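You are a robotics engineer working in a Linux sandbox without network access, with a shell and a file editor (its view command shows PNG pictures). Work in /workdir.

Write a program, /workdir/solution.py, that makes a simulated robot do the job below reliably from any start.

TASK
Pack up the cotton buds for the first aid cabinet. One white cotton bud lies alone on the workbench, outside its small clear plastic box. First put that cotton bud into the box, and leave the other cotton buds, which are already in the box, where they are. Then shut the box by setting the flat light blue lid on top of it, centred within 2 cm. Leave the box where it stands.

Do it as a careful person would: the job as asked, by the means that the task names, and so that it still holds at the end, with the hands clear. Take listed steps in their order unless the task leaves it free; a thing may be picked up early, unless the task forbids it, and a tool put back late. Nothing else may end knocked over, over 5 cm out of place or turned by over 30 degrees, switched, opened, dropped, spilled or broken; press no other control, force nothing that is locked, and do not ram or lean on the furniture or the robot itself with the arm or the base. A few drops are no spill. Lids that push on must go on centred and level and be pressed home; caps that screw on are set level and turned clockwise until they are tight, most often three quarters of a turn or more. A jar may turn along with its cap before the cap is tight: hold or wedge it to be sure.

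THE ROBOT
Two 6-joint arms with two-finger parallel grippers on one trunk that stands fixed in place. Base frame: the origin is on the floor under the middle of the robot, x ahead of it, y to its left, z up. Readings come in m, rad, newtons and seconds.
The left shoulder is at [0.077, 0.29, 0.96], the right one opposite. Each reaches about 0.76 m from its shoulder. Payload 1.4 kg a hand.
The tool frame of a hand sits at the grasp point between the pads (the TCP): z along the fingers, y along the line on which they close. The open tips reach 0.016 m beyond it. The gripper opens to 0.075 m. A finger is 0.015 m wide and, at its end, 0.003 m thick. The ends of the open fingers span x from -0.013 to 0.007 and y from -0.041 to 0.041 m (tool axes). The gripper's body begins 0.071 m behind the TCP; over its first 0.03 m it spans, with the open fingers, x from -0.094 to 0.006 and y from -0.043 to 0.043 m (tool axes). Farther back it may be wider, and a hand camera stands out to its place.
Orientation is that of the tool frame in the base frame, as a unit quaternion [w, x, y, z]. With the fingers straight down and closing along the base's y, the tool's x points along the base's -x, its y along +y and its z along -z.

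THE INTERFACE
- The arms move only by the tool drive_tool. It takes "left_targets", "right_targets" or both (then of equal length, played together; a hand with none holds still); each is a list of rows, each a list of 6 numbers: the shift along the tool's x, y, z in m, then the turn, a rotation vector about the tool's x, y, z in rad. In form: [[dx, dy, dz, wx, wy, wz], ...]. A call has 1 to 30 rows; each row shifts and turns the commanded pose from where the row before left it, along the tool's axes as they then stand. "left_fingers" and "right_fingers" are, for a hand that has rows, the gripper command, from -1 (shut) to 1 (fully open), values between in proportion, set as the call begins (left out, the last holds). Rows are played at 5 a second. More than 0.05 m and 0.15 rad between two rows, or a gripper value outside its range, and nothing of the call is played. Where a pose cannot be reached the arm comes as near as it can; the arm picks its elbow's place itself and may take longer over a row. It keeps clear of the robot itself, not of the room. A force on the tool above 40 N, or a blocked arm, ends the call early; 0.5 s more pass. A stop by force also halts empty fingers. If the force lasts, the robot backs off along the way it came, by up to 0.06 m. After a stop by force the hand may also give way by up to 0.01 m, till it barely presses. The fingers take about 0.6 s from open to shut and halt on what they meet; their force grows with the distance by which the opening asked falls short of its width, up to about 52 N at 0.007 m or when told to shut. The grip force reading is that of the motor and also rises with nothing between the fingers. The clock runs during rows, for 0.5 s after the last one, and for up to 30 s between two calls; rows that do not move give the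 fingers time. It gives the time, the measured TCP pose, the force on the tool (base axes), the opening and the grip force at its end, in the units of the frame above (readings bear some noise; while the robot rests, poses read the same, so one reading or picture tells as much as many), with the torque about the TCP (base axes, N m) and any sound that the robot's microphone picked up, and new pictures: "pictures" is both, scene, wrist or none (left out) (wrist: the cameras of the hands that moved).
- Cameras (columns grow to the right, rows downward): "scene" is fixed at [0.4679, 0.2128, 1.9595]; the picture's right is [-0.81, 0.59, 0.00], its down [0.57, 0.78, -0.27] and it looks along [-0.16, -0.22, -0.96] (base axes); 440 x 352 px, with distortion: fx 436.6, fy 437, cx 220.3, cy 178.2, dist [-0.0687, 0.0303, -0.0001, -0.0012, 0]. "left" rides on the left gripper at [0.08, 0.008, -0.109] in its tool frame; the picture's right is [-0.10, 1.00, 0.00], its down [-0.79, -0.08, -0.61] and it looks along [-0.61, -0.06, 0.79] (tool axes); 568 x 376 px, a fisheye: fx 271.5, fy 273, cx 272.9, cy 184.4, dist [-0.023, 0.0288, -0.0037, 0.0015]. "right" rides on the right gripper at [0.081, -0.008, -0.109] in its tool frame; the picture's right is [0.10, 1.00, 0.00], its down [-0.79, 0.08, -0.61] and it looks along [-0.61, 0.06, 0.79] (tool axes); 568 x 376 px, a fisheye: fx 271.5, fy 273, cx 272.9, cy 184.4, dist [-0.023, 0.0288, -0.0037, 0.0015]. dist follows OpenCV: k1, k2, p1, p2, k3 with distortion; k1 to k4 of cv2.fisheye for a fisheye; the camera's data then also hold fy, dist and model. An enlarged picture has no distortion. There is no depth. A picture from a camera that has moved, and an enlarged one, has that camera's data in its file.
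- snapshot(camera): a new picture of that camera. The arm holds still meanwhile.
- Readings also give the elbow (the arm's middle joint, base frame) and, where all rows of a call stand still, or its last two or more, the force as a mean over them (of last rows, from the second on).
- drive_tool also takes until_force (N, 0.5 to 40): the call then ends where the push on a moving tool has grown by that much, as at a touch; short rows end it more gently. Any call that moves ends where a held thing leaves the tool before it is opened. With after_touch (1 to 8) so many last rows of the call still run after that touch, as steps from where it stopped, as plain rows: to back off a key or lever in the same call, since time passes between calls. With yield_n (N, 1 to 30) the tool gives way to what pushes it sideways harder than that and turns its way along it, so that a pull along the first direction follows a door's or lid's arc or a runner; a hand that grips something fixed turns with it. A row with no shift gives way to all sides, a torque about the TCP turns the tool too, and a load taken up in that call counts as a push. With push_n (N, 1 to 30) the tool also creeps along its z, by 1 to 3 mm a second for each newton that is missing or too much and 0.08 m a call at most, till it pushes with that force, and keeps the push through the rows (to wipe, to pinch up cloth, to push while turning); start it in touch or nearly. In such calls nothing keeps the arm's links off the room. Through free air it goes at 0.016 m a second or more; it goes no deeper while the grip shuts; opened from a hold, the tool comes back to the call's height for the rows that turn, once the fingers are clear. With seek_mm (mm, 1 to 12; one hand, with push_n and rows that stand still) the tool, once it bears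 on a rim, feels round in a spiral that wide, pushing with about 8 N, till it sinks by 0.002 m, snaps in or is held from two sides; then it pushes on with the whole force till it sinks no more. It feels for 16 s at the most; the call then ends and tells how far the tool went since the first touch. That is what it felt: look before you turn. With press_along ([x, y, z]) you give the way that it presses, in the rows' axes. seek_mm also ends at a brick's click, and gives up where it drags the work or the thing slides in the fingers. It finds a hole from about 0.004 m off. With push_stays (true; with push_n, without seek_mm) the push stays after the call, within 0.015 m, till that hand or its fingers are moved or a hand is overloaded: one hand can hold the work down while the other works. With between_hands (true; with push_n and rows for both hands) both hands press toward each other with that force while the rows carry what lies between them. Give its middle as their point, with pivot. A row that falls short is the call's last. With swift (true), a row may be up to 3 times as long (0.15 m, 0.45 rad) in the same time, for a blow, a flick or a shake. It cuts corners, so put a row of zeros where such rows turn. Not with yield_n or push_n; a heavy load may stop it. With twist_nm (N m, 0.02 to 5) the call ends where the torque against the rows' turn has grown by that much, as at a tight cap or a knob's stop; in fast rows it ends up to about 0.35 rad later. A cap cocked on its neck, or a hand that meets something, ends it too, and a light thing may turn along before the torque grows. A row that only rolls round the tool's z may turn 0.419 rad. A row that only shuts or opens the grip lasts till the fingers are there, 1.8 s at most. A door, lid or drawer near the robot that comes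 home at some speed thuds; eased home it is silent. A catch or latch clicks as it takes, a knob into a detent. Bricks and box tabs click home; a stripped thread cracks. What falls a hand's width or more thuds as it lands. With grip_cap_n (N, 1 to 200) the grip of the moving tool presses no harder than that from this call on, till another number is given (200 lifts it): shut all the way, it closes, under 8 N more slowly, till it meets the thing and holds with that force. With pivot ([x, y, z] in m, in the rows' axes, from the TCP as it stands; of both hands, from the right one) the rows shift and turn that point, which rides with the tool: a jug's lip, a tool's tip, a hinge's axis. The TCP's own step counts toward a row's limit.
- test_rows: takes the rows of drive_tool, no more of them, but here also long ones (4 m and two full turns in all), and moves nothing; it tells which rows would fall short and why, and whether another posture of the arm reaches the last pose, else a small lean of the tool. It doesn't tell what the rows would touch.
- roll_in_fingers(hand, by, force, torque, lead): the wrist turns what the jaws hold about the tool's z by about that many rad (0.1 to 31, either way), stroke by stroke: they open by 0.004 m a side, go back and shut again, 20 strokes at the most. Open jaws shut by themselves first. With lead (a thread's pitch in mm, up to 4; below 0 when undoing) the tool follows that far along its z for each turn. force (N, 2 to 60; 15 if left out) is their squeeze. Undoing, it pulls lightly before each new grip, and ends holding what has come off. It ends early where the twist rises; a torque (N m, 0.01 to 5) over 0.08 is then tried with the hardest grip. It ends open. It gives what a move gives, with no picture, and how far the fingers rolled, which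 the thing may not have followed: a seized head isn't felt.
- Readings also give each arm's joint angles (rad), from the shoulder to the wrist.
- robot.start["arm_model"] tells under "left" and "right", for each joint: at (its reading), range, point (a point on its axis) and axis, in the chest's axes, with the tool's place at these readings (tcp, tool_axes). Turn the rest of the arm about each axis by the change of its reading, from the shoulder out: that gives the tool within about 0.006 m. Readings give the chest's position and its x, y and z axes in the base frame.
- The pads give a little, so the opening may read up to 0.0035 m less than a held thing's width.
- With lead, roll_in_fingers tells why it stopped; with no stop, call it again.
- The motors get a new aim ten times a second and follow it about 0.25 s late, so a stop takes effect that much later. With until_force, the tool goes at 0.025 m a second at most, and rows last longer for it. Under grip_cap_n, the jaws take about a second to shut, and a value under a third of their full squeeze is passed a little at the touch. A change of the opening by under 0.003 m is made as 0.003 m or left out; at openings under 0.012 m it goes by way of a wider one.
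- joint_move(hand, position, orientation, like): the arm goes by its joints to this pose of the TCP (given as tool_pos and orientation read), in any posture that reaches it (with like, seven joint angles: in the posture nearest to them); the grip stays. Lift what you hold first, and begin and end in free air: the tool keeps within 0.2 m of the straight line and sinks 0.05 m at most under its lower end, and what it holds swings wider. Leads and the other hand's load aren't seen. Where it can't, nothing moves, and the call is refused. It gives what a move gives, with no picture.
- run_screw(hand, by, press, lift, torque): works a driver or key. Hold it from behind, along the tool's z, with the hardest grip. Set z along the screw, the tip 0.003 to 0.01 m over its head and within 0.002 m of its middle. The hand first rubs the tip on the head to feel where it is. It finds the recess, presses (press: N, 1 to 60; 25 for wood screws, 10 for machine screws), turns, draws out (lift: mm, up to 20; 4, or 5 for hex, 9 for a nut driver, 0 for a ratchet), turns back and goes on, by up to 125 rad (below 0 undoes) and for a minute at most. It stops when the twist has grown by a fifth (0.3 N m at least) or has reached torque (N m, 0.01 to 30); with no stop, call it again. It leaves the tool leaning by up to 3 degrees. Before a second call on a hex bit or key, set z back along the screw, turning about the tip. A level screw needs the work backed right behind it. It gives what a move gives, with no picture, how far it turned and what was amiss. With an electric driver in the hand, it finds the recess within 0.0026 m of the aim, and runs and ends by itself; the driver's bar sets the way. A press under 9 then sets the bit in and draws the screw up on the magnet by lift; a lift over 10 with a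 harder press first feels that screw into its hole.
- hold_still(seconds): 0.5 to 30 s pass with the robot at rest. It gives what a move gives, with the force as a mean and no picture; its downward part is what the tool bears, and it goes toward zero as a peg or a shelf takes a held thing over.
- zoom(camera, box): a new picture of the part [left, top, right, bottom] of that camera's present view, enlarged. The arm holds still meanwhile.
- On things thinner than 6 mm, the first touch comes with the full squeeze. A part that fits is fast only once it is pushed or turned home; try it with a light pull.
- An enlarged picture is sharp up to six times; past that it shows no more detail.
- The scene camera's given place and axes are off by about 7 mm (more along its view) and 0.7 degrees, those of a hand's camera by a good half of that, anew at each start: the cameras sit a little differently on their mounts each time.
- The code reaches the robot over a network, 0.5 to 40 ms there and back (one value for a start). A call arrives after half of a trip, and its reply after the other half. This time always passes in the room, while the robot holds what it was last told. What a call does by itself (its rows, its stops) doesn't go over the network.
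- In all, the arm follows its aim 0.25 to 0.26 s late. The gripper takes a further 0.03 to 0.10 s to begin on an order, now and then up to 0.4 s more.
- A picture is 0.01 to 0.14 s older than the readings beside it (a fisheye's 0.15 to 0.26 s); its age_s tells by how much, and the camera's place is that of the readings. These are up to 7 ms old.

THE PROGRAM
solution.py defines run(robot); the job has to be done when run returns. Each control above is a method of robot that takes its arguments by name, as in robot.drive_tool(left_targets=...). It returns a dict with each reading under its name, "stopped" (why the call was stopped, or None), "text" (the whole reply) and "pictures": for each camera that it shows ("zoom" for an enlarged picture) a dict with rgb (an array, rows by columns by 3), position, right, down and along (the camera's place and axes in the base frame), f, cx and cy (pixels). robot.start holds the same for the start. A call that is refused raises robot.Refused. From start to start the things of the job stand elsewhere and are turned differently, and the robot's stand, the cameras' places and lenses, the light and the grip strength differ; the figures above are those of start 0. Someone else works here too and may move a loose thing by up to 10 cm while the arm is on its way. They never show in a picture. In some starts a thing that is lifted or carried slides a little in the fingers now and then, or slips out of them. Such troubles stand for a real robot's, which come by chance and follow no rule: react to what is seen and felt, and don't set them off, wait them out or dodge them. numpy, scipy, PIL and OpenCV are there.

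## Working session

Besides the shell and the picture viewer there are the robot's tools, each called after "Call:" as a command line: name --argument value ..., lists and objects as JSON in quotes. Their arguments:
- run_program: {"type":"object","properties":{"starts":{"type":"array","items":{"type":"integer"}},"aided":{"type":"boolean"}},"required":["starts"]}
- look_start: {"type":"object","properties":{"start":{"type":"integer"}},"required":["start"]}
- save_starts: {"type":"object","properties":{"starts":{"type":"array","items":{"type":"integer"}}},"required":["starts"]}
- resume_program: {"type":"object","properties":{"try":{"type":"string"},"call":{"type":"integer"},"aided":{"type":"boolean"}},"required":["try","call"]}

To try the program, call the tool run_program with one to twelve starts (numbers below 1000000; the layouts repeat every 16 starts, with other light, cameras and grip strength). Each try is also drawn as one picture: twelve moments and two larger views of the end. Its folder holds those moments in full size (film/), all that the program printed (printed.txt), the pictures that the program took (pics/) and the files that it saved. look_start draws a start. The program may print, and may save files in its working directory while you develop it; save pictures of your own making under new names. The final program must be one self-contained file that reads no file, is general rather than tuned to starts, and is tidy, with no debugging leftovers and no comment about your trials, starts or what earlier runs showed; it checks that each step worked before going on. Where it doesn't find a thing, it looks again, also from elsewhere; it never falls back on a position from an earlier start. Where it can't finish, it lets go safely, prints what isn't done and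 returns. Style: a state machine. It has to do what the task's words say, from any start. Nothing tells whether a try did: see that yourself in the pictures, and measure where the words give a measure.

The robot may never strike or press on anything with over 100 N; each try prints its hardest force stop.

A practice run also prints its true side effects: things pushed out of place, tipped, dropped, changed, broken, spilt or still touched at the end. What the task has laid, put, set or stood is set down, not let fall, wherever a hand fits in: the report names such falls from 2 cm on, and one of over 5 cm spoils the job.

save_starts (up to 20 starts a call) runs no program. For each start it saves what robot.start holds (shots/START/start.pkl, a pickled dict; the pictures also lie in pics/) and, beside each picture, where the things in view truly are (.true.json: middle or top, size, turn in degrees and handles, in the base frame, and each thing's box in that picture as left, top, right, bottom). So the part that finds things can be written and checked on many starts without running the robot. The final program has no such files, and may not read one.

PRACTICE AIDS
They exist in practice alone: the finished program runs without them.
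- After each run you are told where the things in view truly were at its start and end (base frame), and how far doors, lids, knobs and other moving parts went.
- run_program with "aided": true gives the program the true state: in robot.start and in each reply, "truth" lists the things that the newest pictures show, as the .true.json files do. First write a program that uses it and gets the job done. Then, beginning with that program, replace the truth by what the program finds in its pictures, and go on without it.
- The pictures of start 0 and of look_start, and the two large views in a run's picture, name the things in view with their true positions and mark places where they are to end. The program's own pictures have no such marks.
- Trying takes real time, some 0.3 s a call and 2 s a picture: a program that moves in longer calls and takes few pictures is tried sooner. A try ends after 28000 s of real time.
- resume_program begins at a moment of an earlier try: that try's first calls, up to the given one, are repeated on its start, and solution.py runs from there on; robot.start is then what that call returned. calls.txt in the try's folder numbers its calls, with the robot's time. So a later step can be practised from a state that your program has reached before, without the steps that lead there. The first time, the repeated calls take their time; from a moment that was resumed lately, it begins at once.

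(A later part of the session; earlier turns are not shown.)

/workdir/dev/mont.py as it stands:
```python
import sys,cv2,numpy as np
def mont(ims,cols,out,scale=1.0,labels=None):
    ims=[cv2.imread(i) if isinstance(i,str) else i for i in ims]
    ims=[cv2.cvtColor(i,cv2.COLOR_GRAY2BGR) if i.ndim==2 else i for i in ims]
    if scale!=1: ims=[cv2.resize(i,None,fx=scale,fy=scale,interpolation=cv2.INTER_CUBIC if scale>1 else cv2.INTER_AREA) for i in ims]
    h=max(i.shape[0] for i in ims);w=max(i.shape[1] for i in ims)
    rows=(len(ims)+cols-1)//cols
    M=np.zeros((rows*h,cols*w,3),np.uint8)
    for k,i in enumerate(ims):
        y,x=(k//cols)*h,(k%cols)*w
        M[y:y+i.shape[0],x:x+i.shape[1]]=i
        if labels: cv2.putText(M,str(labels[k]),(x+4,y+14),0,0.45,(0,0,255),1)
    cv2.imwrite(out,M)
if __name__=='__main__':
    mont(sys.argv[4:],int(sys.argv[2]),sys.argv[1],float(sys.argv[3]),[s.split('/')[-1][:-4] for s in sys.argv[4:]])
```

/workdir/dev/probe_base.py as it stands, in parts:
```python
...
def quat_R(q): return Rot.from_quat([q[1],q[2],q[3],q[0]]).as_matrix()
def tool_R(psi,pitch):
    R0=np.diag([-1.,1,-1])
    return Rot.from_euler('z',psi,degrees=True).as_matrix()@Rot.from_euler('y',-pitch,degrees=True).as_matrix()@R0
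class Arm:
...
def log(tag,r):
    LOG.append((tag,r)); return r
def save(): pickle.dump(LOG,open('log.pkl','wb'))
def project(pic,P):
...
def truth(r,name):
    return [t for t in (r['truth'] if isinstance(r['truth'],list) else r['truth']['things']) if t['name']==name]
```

View /workdir/v1.png

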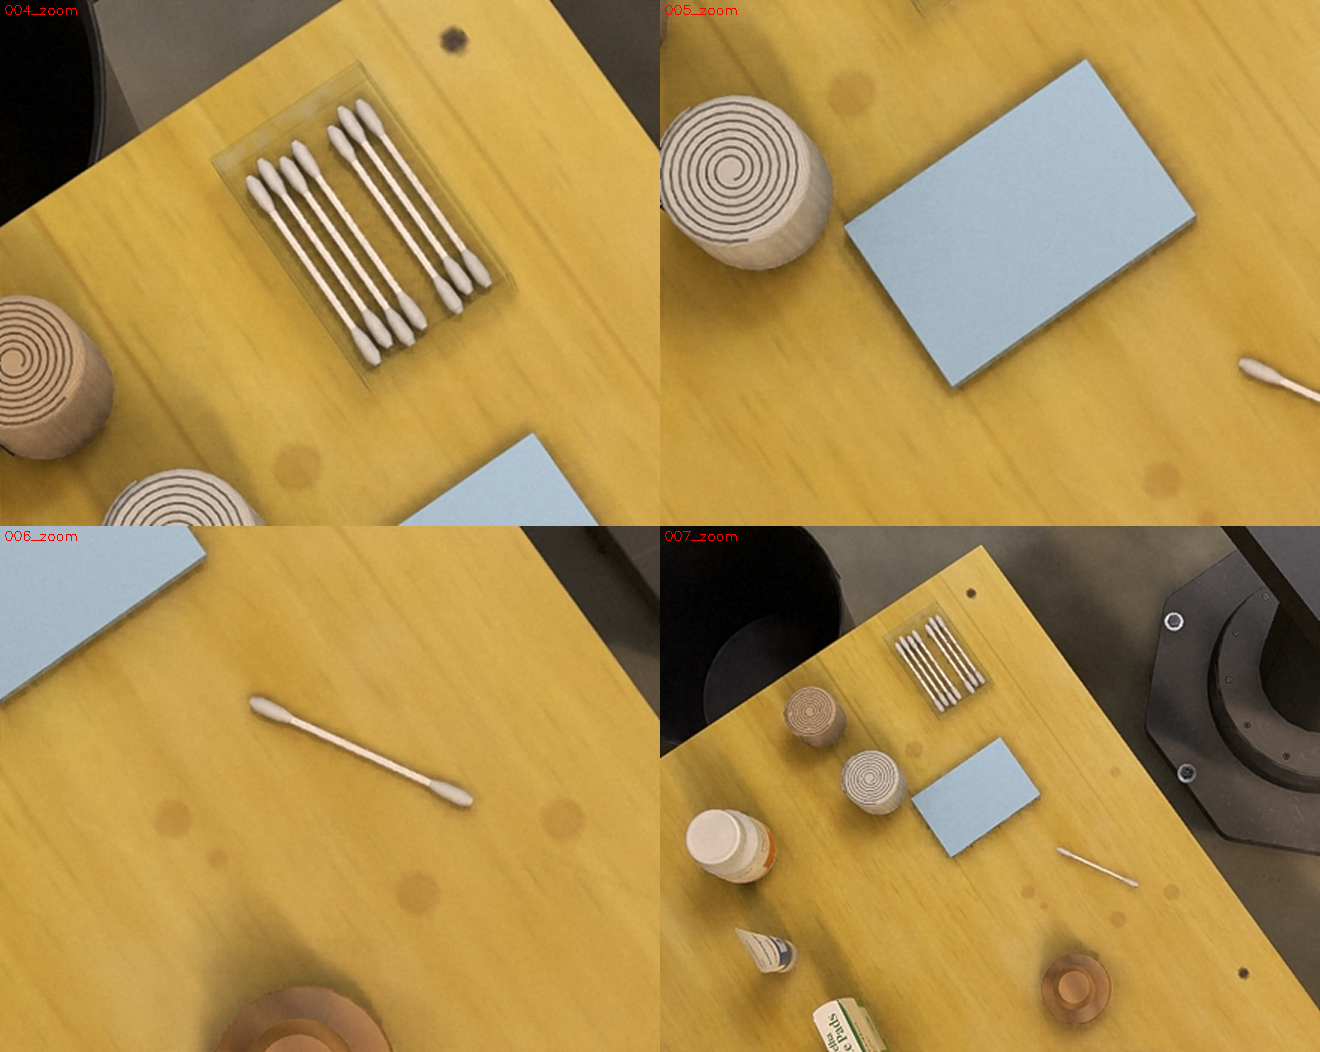

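View /workdir/v2.png

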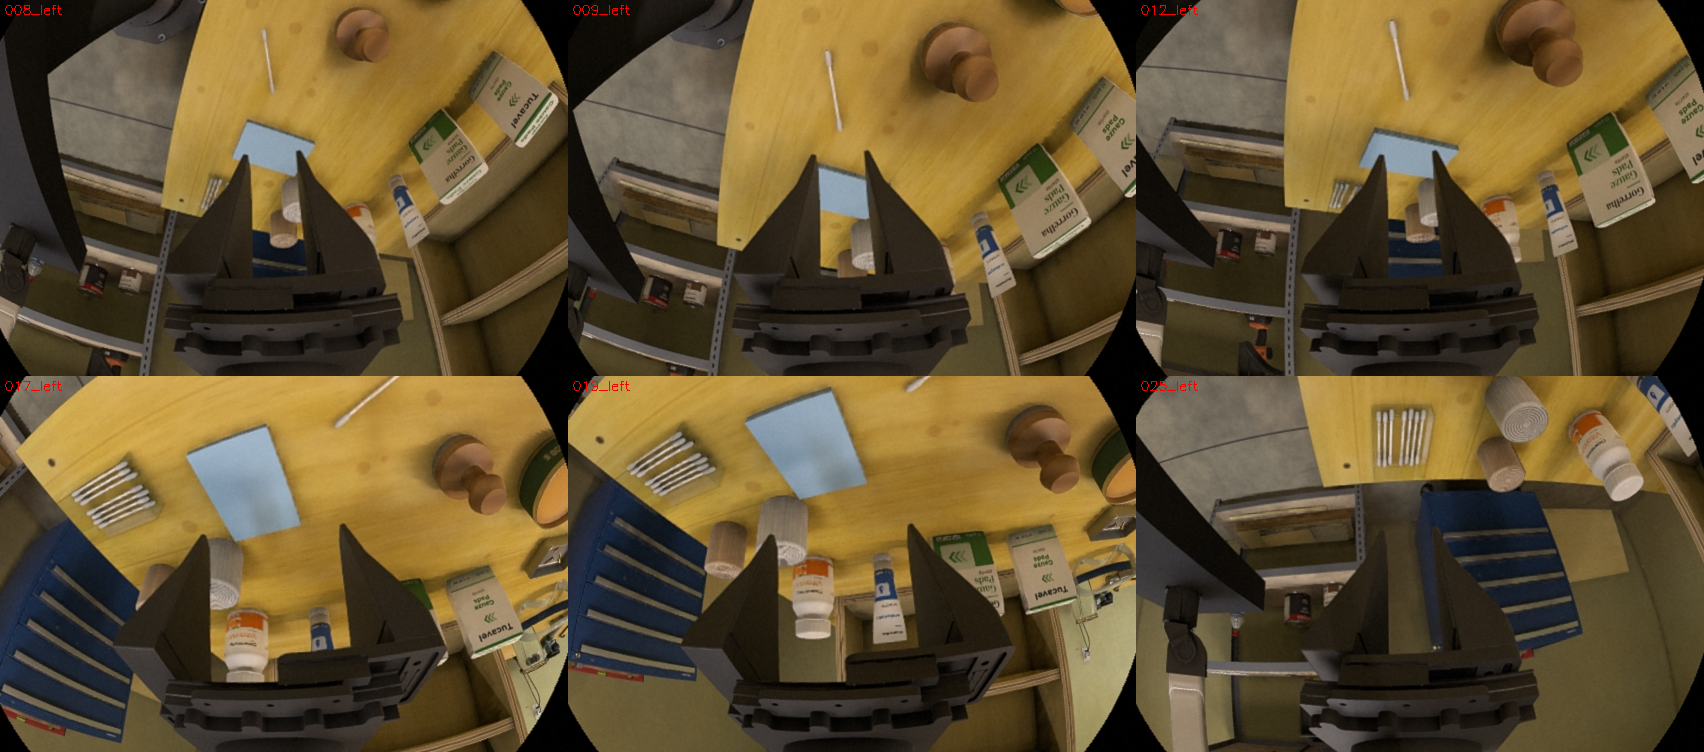

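View /workdir/v3.png

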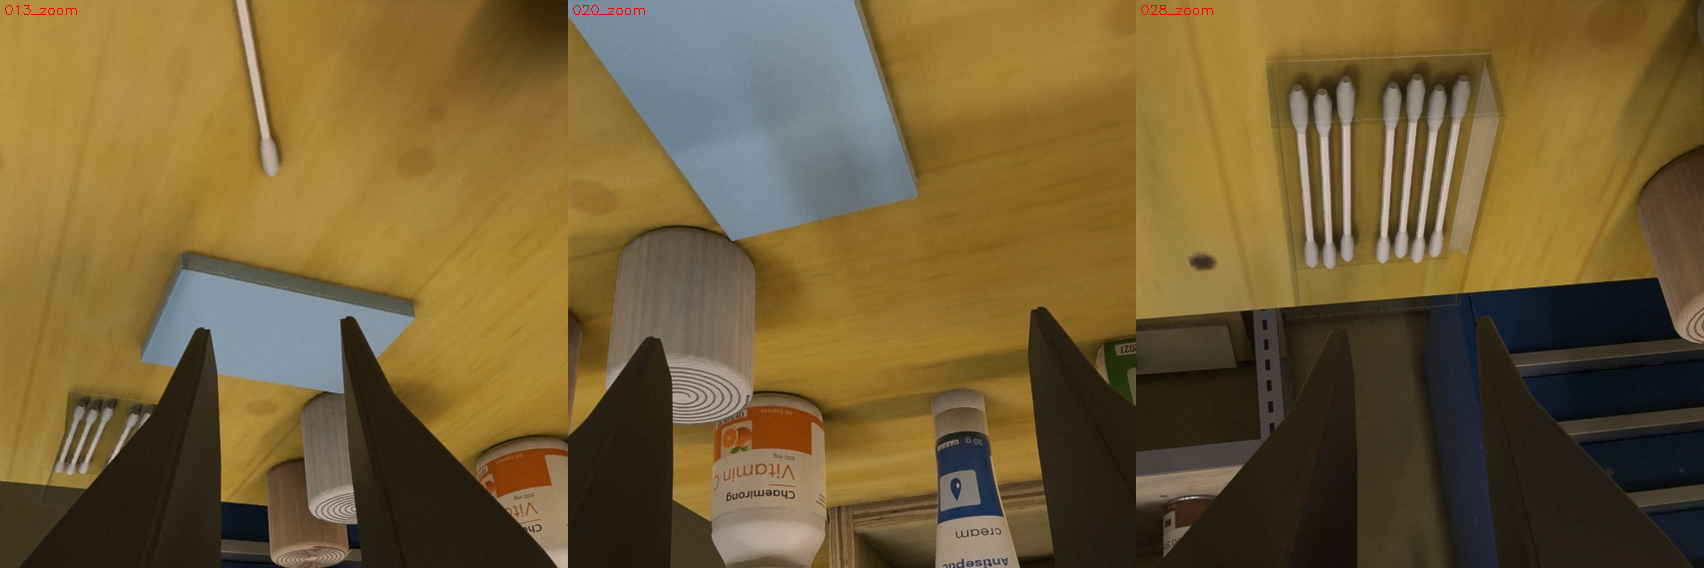

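```bash
cd /workdir; cat > dev/t1.py <<'EOF'
import sys;sys.path.insert(0,'dev')
from probe_base import *
from mont import mont
L=pickle.load(open('runs/002_start0/log.pkl','rb'))
print([t for t,r in L])
def ortho(pic,x0=0.30,x1=0.65,y0=-0.2,y1=0.3,res=0.001,z=0.78):
    X,Y=np.meshgrid(np.arange(x0,x1,res),np.arange(y0,y1,res),indexing='ij')
    u=project(pic,np.stack([X,Y,0*X+z],-1).reshape(-1,3)).reshape(X.shape+(2,)).astype(np.float32)
    return cv2.remap(pic['rgb'],u[...,0],u[...,1],cv2.INTER_LINEAR)
def hp(im,ch):
    g=np.log(im.astype(np.float32)@np.array(ch,np.float32)+4)
    h=cv2.GaussianBlur(g,(0,0),1)-cv2.GaussianBlur(g,(0,0),5)
    return np.clip(128+h*4000,0,255).astype(np.uint8)
D=[(t,r) for t,r in L]
pics=[dict(D)['zall']['pictures']['zoom']]+[r['pictures']['left'] for t,r in D if t=='budlo'][:1]+[r['pictures']['left'] for t,r in D if t=='lidlo'][:1]
ims=[]
for p in pics:
    o=ortho(p);ims+=[o[...,::-1].copy(),hp(o,[.4,.6,0]),hp(o,[0,0,1])]
mont(ims,3,'v1.png')
EOF
python3 dev/t1.py
```

```text
['start', 'parkR', 'parkL', 'zbox', 'zlid', 'zbud', 'zall', 'budhi', 'budlo', 'budhi', 'budlo', 'zwbud', 'budup', 'lidhi', 'lidlo', 'lidhi', 'lidlo', 'zwlid', 'lidup', 'boxhi', 'boxlo', 'boxhi', 'boxlo', 'zwbox', 'boxup']
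```

View /workdir/v1.png

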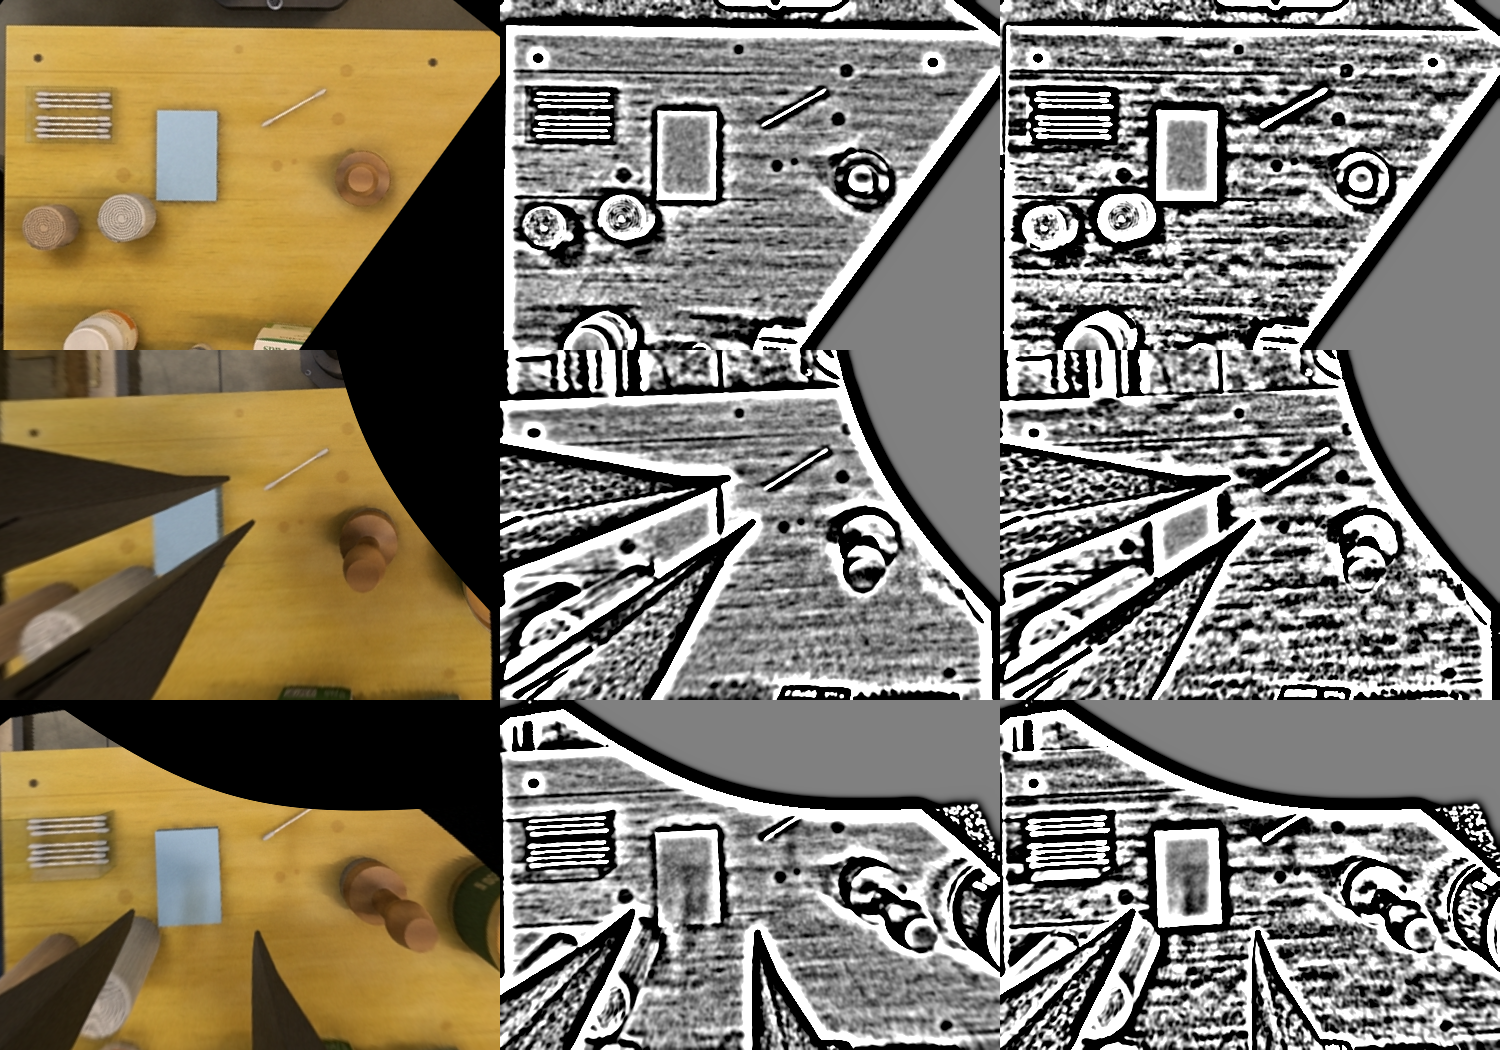

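```bash
cd /workdir; cat >> dev/probe_base.py <<'EOF'
class Kin:
    def __init__(s,start,side):
        m=start['arm_model'][side];k=[0,1,3,4,5,6]
        C=np.array(start['chest axes']).T;c=np.array(start['chest position'])
        s.k=k;s.q0=np.array(m['at'])[k];s.lim=np.array(m['range'])[k]
        s.pt=np.array(m['point'])[k]@C.T+c;s.ax=np.array(m['axis'])[k]@C.T
        s.ax/=np.linalg.norm(s.ax,axis=1)[:,None]
        s.p0=np.array(start[side+'_tool_pos']);s.R0=quat_R(start[side+'_orientation'])
    def fk(s,q):
        R=np.eye(3);t=np.zeros(3);A=[];P=[]
        Rs=Rot.from_rotvec(s.ax*(q-s.q0)[:,None]).as_matrix()
        for i in range(6):
            A.append(R@s.ax[i]);P.append(R@s.pt[i]+t)
            t=R@(s.pt[i]-Rs[i]@s.pt[i])+t;R=R@Rs[i]
        p=R@s.p0+t;A=np.array(A)
        return p,R@s.R0,np.vstack([np.cross(A,p-np.array(P)).T,A.T])
    def ik(s,p,R,q=None):
        q=s.q0.copy() if q is None else q.copy()
        for it in range(60):
            pp,RR,J=s.fk(q)
            e=np.r_[p-pp,Rot.from_matrix(R@RR.T).as_rotvec()]
            if np.abs(e).max()<1e-6: return q
            d=np.linalg.solve(J.T@J+1e-5*np.eye(6),J.T@e)
            q=np.clip(q+d*min(1,0.4/np.abs(d).max()),s.lim[:,0],s.lim[:,1])
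        return None
EOF
cat > dev/t2.py <<'EOF'
import sys;sys.path.insert(0,'dev')
from probe_base import *
st=pickle.load(open('shots/0/start.pkl','rb'))
for side in('left','right'):
    K=Kin(st,side)
    for n,P,psis in [('bud',(0.42,0.15),(-60,120)),('bud',(0.37,0.1),(-60,120)),('box',(0.43,-0.12),(-90,90)),('box',(0.43,-0.07),(-90,90)),('box',(0.38,-0.12),(-90,90)),('lid',(0.56,0.0),(0,180)),('lid',(0.541,0.116),(0,180)),('lid',(0.453,0),(0,180))]:
        for psi in psis:
            out=[]
            for pitch in (0,10,20,30):
                for z in (0.796,0.90):
                    q=K.ik(np.array([*P,z]),tool_R(psi,pitch))
                    out.append('  -  ' if q is None else '%.2f '%np.minimum(q-K.lim[:,0],K.lim[:,1]-q).min())
                out.append('|')
            print(side,n,P,psi,'\t',''.join(out))
EOF
python3 dev/t2.py
```

```text
left bud (0.42, 0.15) -60 	 0.68 0.33 |0.90 0.54 |1.11 0.74 |0.98 0.94 |
left bud (0.42, 0.15) 120 	   -    -  |  -    -  |  -    -  |  -    -  |
left bud (0.37, 0.1) -60 	 0.73 0.38 |0.96 0.59 |1.02 0.81 |0.84 1.02 |
left bud (0.37, 0.1) 120 	   -    -  |  -    -  |  -    -  |  -    -  |
left box (0.43, -0.12) -90 	   -    -  |  -    -  |0.33   -  |0.81 0.41 |
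left box (0.43, -0.12) 90 	   -    -  |  -    -  |  -    -  |  -    -  |
left box (0.43, -0.07) -90 	   -    -  |0.32   -  |0.67 0.26 |0.93 0.58 |
left box (0.43, -0.07) 90 	   -    -  |  -    -  |  -    -  |  -    -  |
left box (0.38, -0.12) -90 	   -    -  |0.24   -  |0.69 0.28 |0.99 0.65 |
left box (0.38, -0.12) 90 	   -    -  |  -    -  |  -    -  |  -    -  |
left lid (0.56, 0.0) 0 	   -    -  |  -    -  |  -    -  |0.75   -  |
left lid (0.56, 0.0) 180 	   -    -  |  -    -  |  -    -  |  -    -  |
left lid (0.541, 0.116) 0 	   -    -  |0.44   -  |0.83 0.47 |1.16 0.82 |
left lid (0.541, 0.116) 180 	   -    -  |  -    -  |  -    -  |  -    -  |
left lid (0.453, 0) 0 	 0.11   -  |0.55 0.13 |0.84 0.49 |1.10 0.76 |
left lid (0.453, 0) 180 	   -    -  |  -    -  |  -    -  |  -    -  |
right bud (0.42, 0.15) -60 	   -    -  |  -    -  |  -    -  |  -    -  |
right bud (0.42, 0.15) 120 	   -    -  |  -    -  |  -    -  |  -    -  |
right bud (0.37, 0.1) -60 	 0.18 0.06 |0.12   -  |0.05   -  |  -    -  |
right bud (0.37, 0.1) 120 	 0.22   -  |0.42   -  |0.56 0.17 |0.68 0.32 |
right box (0.43, -0.12) -90 	 0.14 0.14 |0.06 0.06 |  -    -  |  -    -  |
right box (0.43, -0.12) 90 	 0.66 0.32 |0.79 0.44 |0.90 0.54 |0.89 0.64 |
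right box (0.43, -0.07) -90 	 0.02 0.02 |  -    -  |  -    -  |  -    -  |
right box (0.43, -0.07) 90 	 0.57 0.23 |0.73 0.39 |0.88 0.53 |1.01 0.67 |
right box (0.38, -0.12) -90 	 0.09 0.09 |0.01 0.01 |  -    -  |  -    -  |
right box (0.38, -0.12) 90 	 0.77 0.42 |0.90 0.53 |0.99 0.64 |0.94 0.73 |
right lid (0.56, 0.0) 0 	   -    -  |  -    -  |  -    -  |0.74   -  |
right lid (0.56, 0.0) 180 	   -    -  |  -    -  |  -    -  |  -    -  |
right lid (0.541, 0.116) 0 	   -    -  |  -    -  |  -    -  |  -    -  |
right lid (0.541, 0.116) 180 	   -    -  |  -    -  |  -    -  |  -    -  |
right lid (0.453, 0) 0 	 0.10   -  |0.55 0.13 |0.84 0.49 |1.10 0.76 |
right lid (0.453, 0) 180 	   -    -  |  -    -  |  -    -  |  -    -  |
```

```bash
cd /workdir; cat >> dev/probe_base.py <<'EOF'
class Rel(Arm):
    def go(s,p,R,**kw):
        s.p=np.array(s.last[s.side+'_tool_pos']);s.R=quat_R(s.last[s.side+'_orientation'])
        return Arm.go(s,p,R,**kw)
def tiles(robot,sc,zoom=3.0):
    X,Y=np.meshgrid(np.arange(.31,.68,.02),np.arange(-.2,.36,.02))
    u=project(sc,np.stack([X,Y,0*X+.78],-1).reshape(-1,3))
    u=u[(u>0).all(1)&(u[:,0]<440)&(u[:,1]<352)]
    w,h=440/zoom,352/zoom
    lo,hi=u.min(0),u.max(0)
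    nx,ny=int(np.ceil((hi[0]-lo[0])/(w-8))),int(np.ceil((hi[1]-lo[1])/(h-8)))
    for x in np.linspace(lo[0],hi[0]-w,nx):
        for y in np.linspace(lo[1],hi[1]-h,ny):
            if ((u[:,0]>x)&(u[:,0]<x+w)&(u[:,1]>y)&(u[:,1]<y+h)).sum()>10:
                log('tile',robot.zoom(camera='scene',box=[int(max(x,0)),int(max(y,0)),int(x+w),int(y+h)]))
EOF
cat dev/probe_base.py > solution.py; cat >> solution.py <<'EOF'
def run(robot):
    st=robot.start; log('start',st)
    L=Rel(robot,'left');Rr=Rel(robot,'right')
    box=np.array(truth(st,'cotton bud box')[0]['centre']);lid=np.array(truth(st,'cotton bud box lid')[0]['centre'])
    bud=np.array(max(truth(st,'cotton bud'),key=lambda t:np.linalg.norm(np.array(t['centre'])-box))['centre'])
    Rr.go([0.25,-0.47,1.02],tool_R(0,0),tag='parkR')
    L.go([0.25,0.47,1.02],tool_R(0,0),tag='parkL')
    sc=log('scene',robot.snapshot(camera='scene'))['pictures']['scene']
    tiles(robot,sc)
    for n,P,w in (('box',box,37),('lid',lid,37)):
        u=project(sc,P)[0]
        log('z'+n,robot.zoom(camera='scene',box=[int(u[0]-w),int(u[1]-w*.8),int(u[0]+w),int(u[1]+w*.8)]))
    L.go([0.36,0.15,0.95],tool_R(-30,20),tag='via',left_fingers=-0.3)
    for n,P,psi,pitch,zs in (('bud',bud,-60,25,(0.9,0.825)),('box',box,-90,30,(0.89,0.845)),('lid',lid,0,33,(0.88,0.86))):
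        for z in zs:
            L.go([P[0],P[1],z],tool_R(psi,pitch),tag='L'+n,pictures='wrist',left_fingers=1 if n=='lid' else -0.3,settle=3)
        if n=='box': log('zwbox',robot.zoom(camera='left',box=[180,40,370,200]))
        L.go([P[0],P[1],zs[0]],tool_R(psi,pitch),tag=n+'up')
    L.go([0.36,0.15,0.95],tool_R(-30,20),tag='via')
    L.go([0.25,0.47,1.02],tool_R(0,0),tag='parkL')
    Rr.go([0.36,-0.2,0.95],tool_R(40,20),tag='via')
    for n,P,psi,pitch,zs in (('box',box,90,30,(0.89,0.845)),):
        for z in zs:
            Rr.go([P[0],P[1],z],tool_R(psi,pitch),tag='R'+n,pictures='wrist',settle=3)
    save()
EOF
```

```text
(no output)
```

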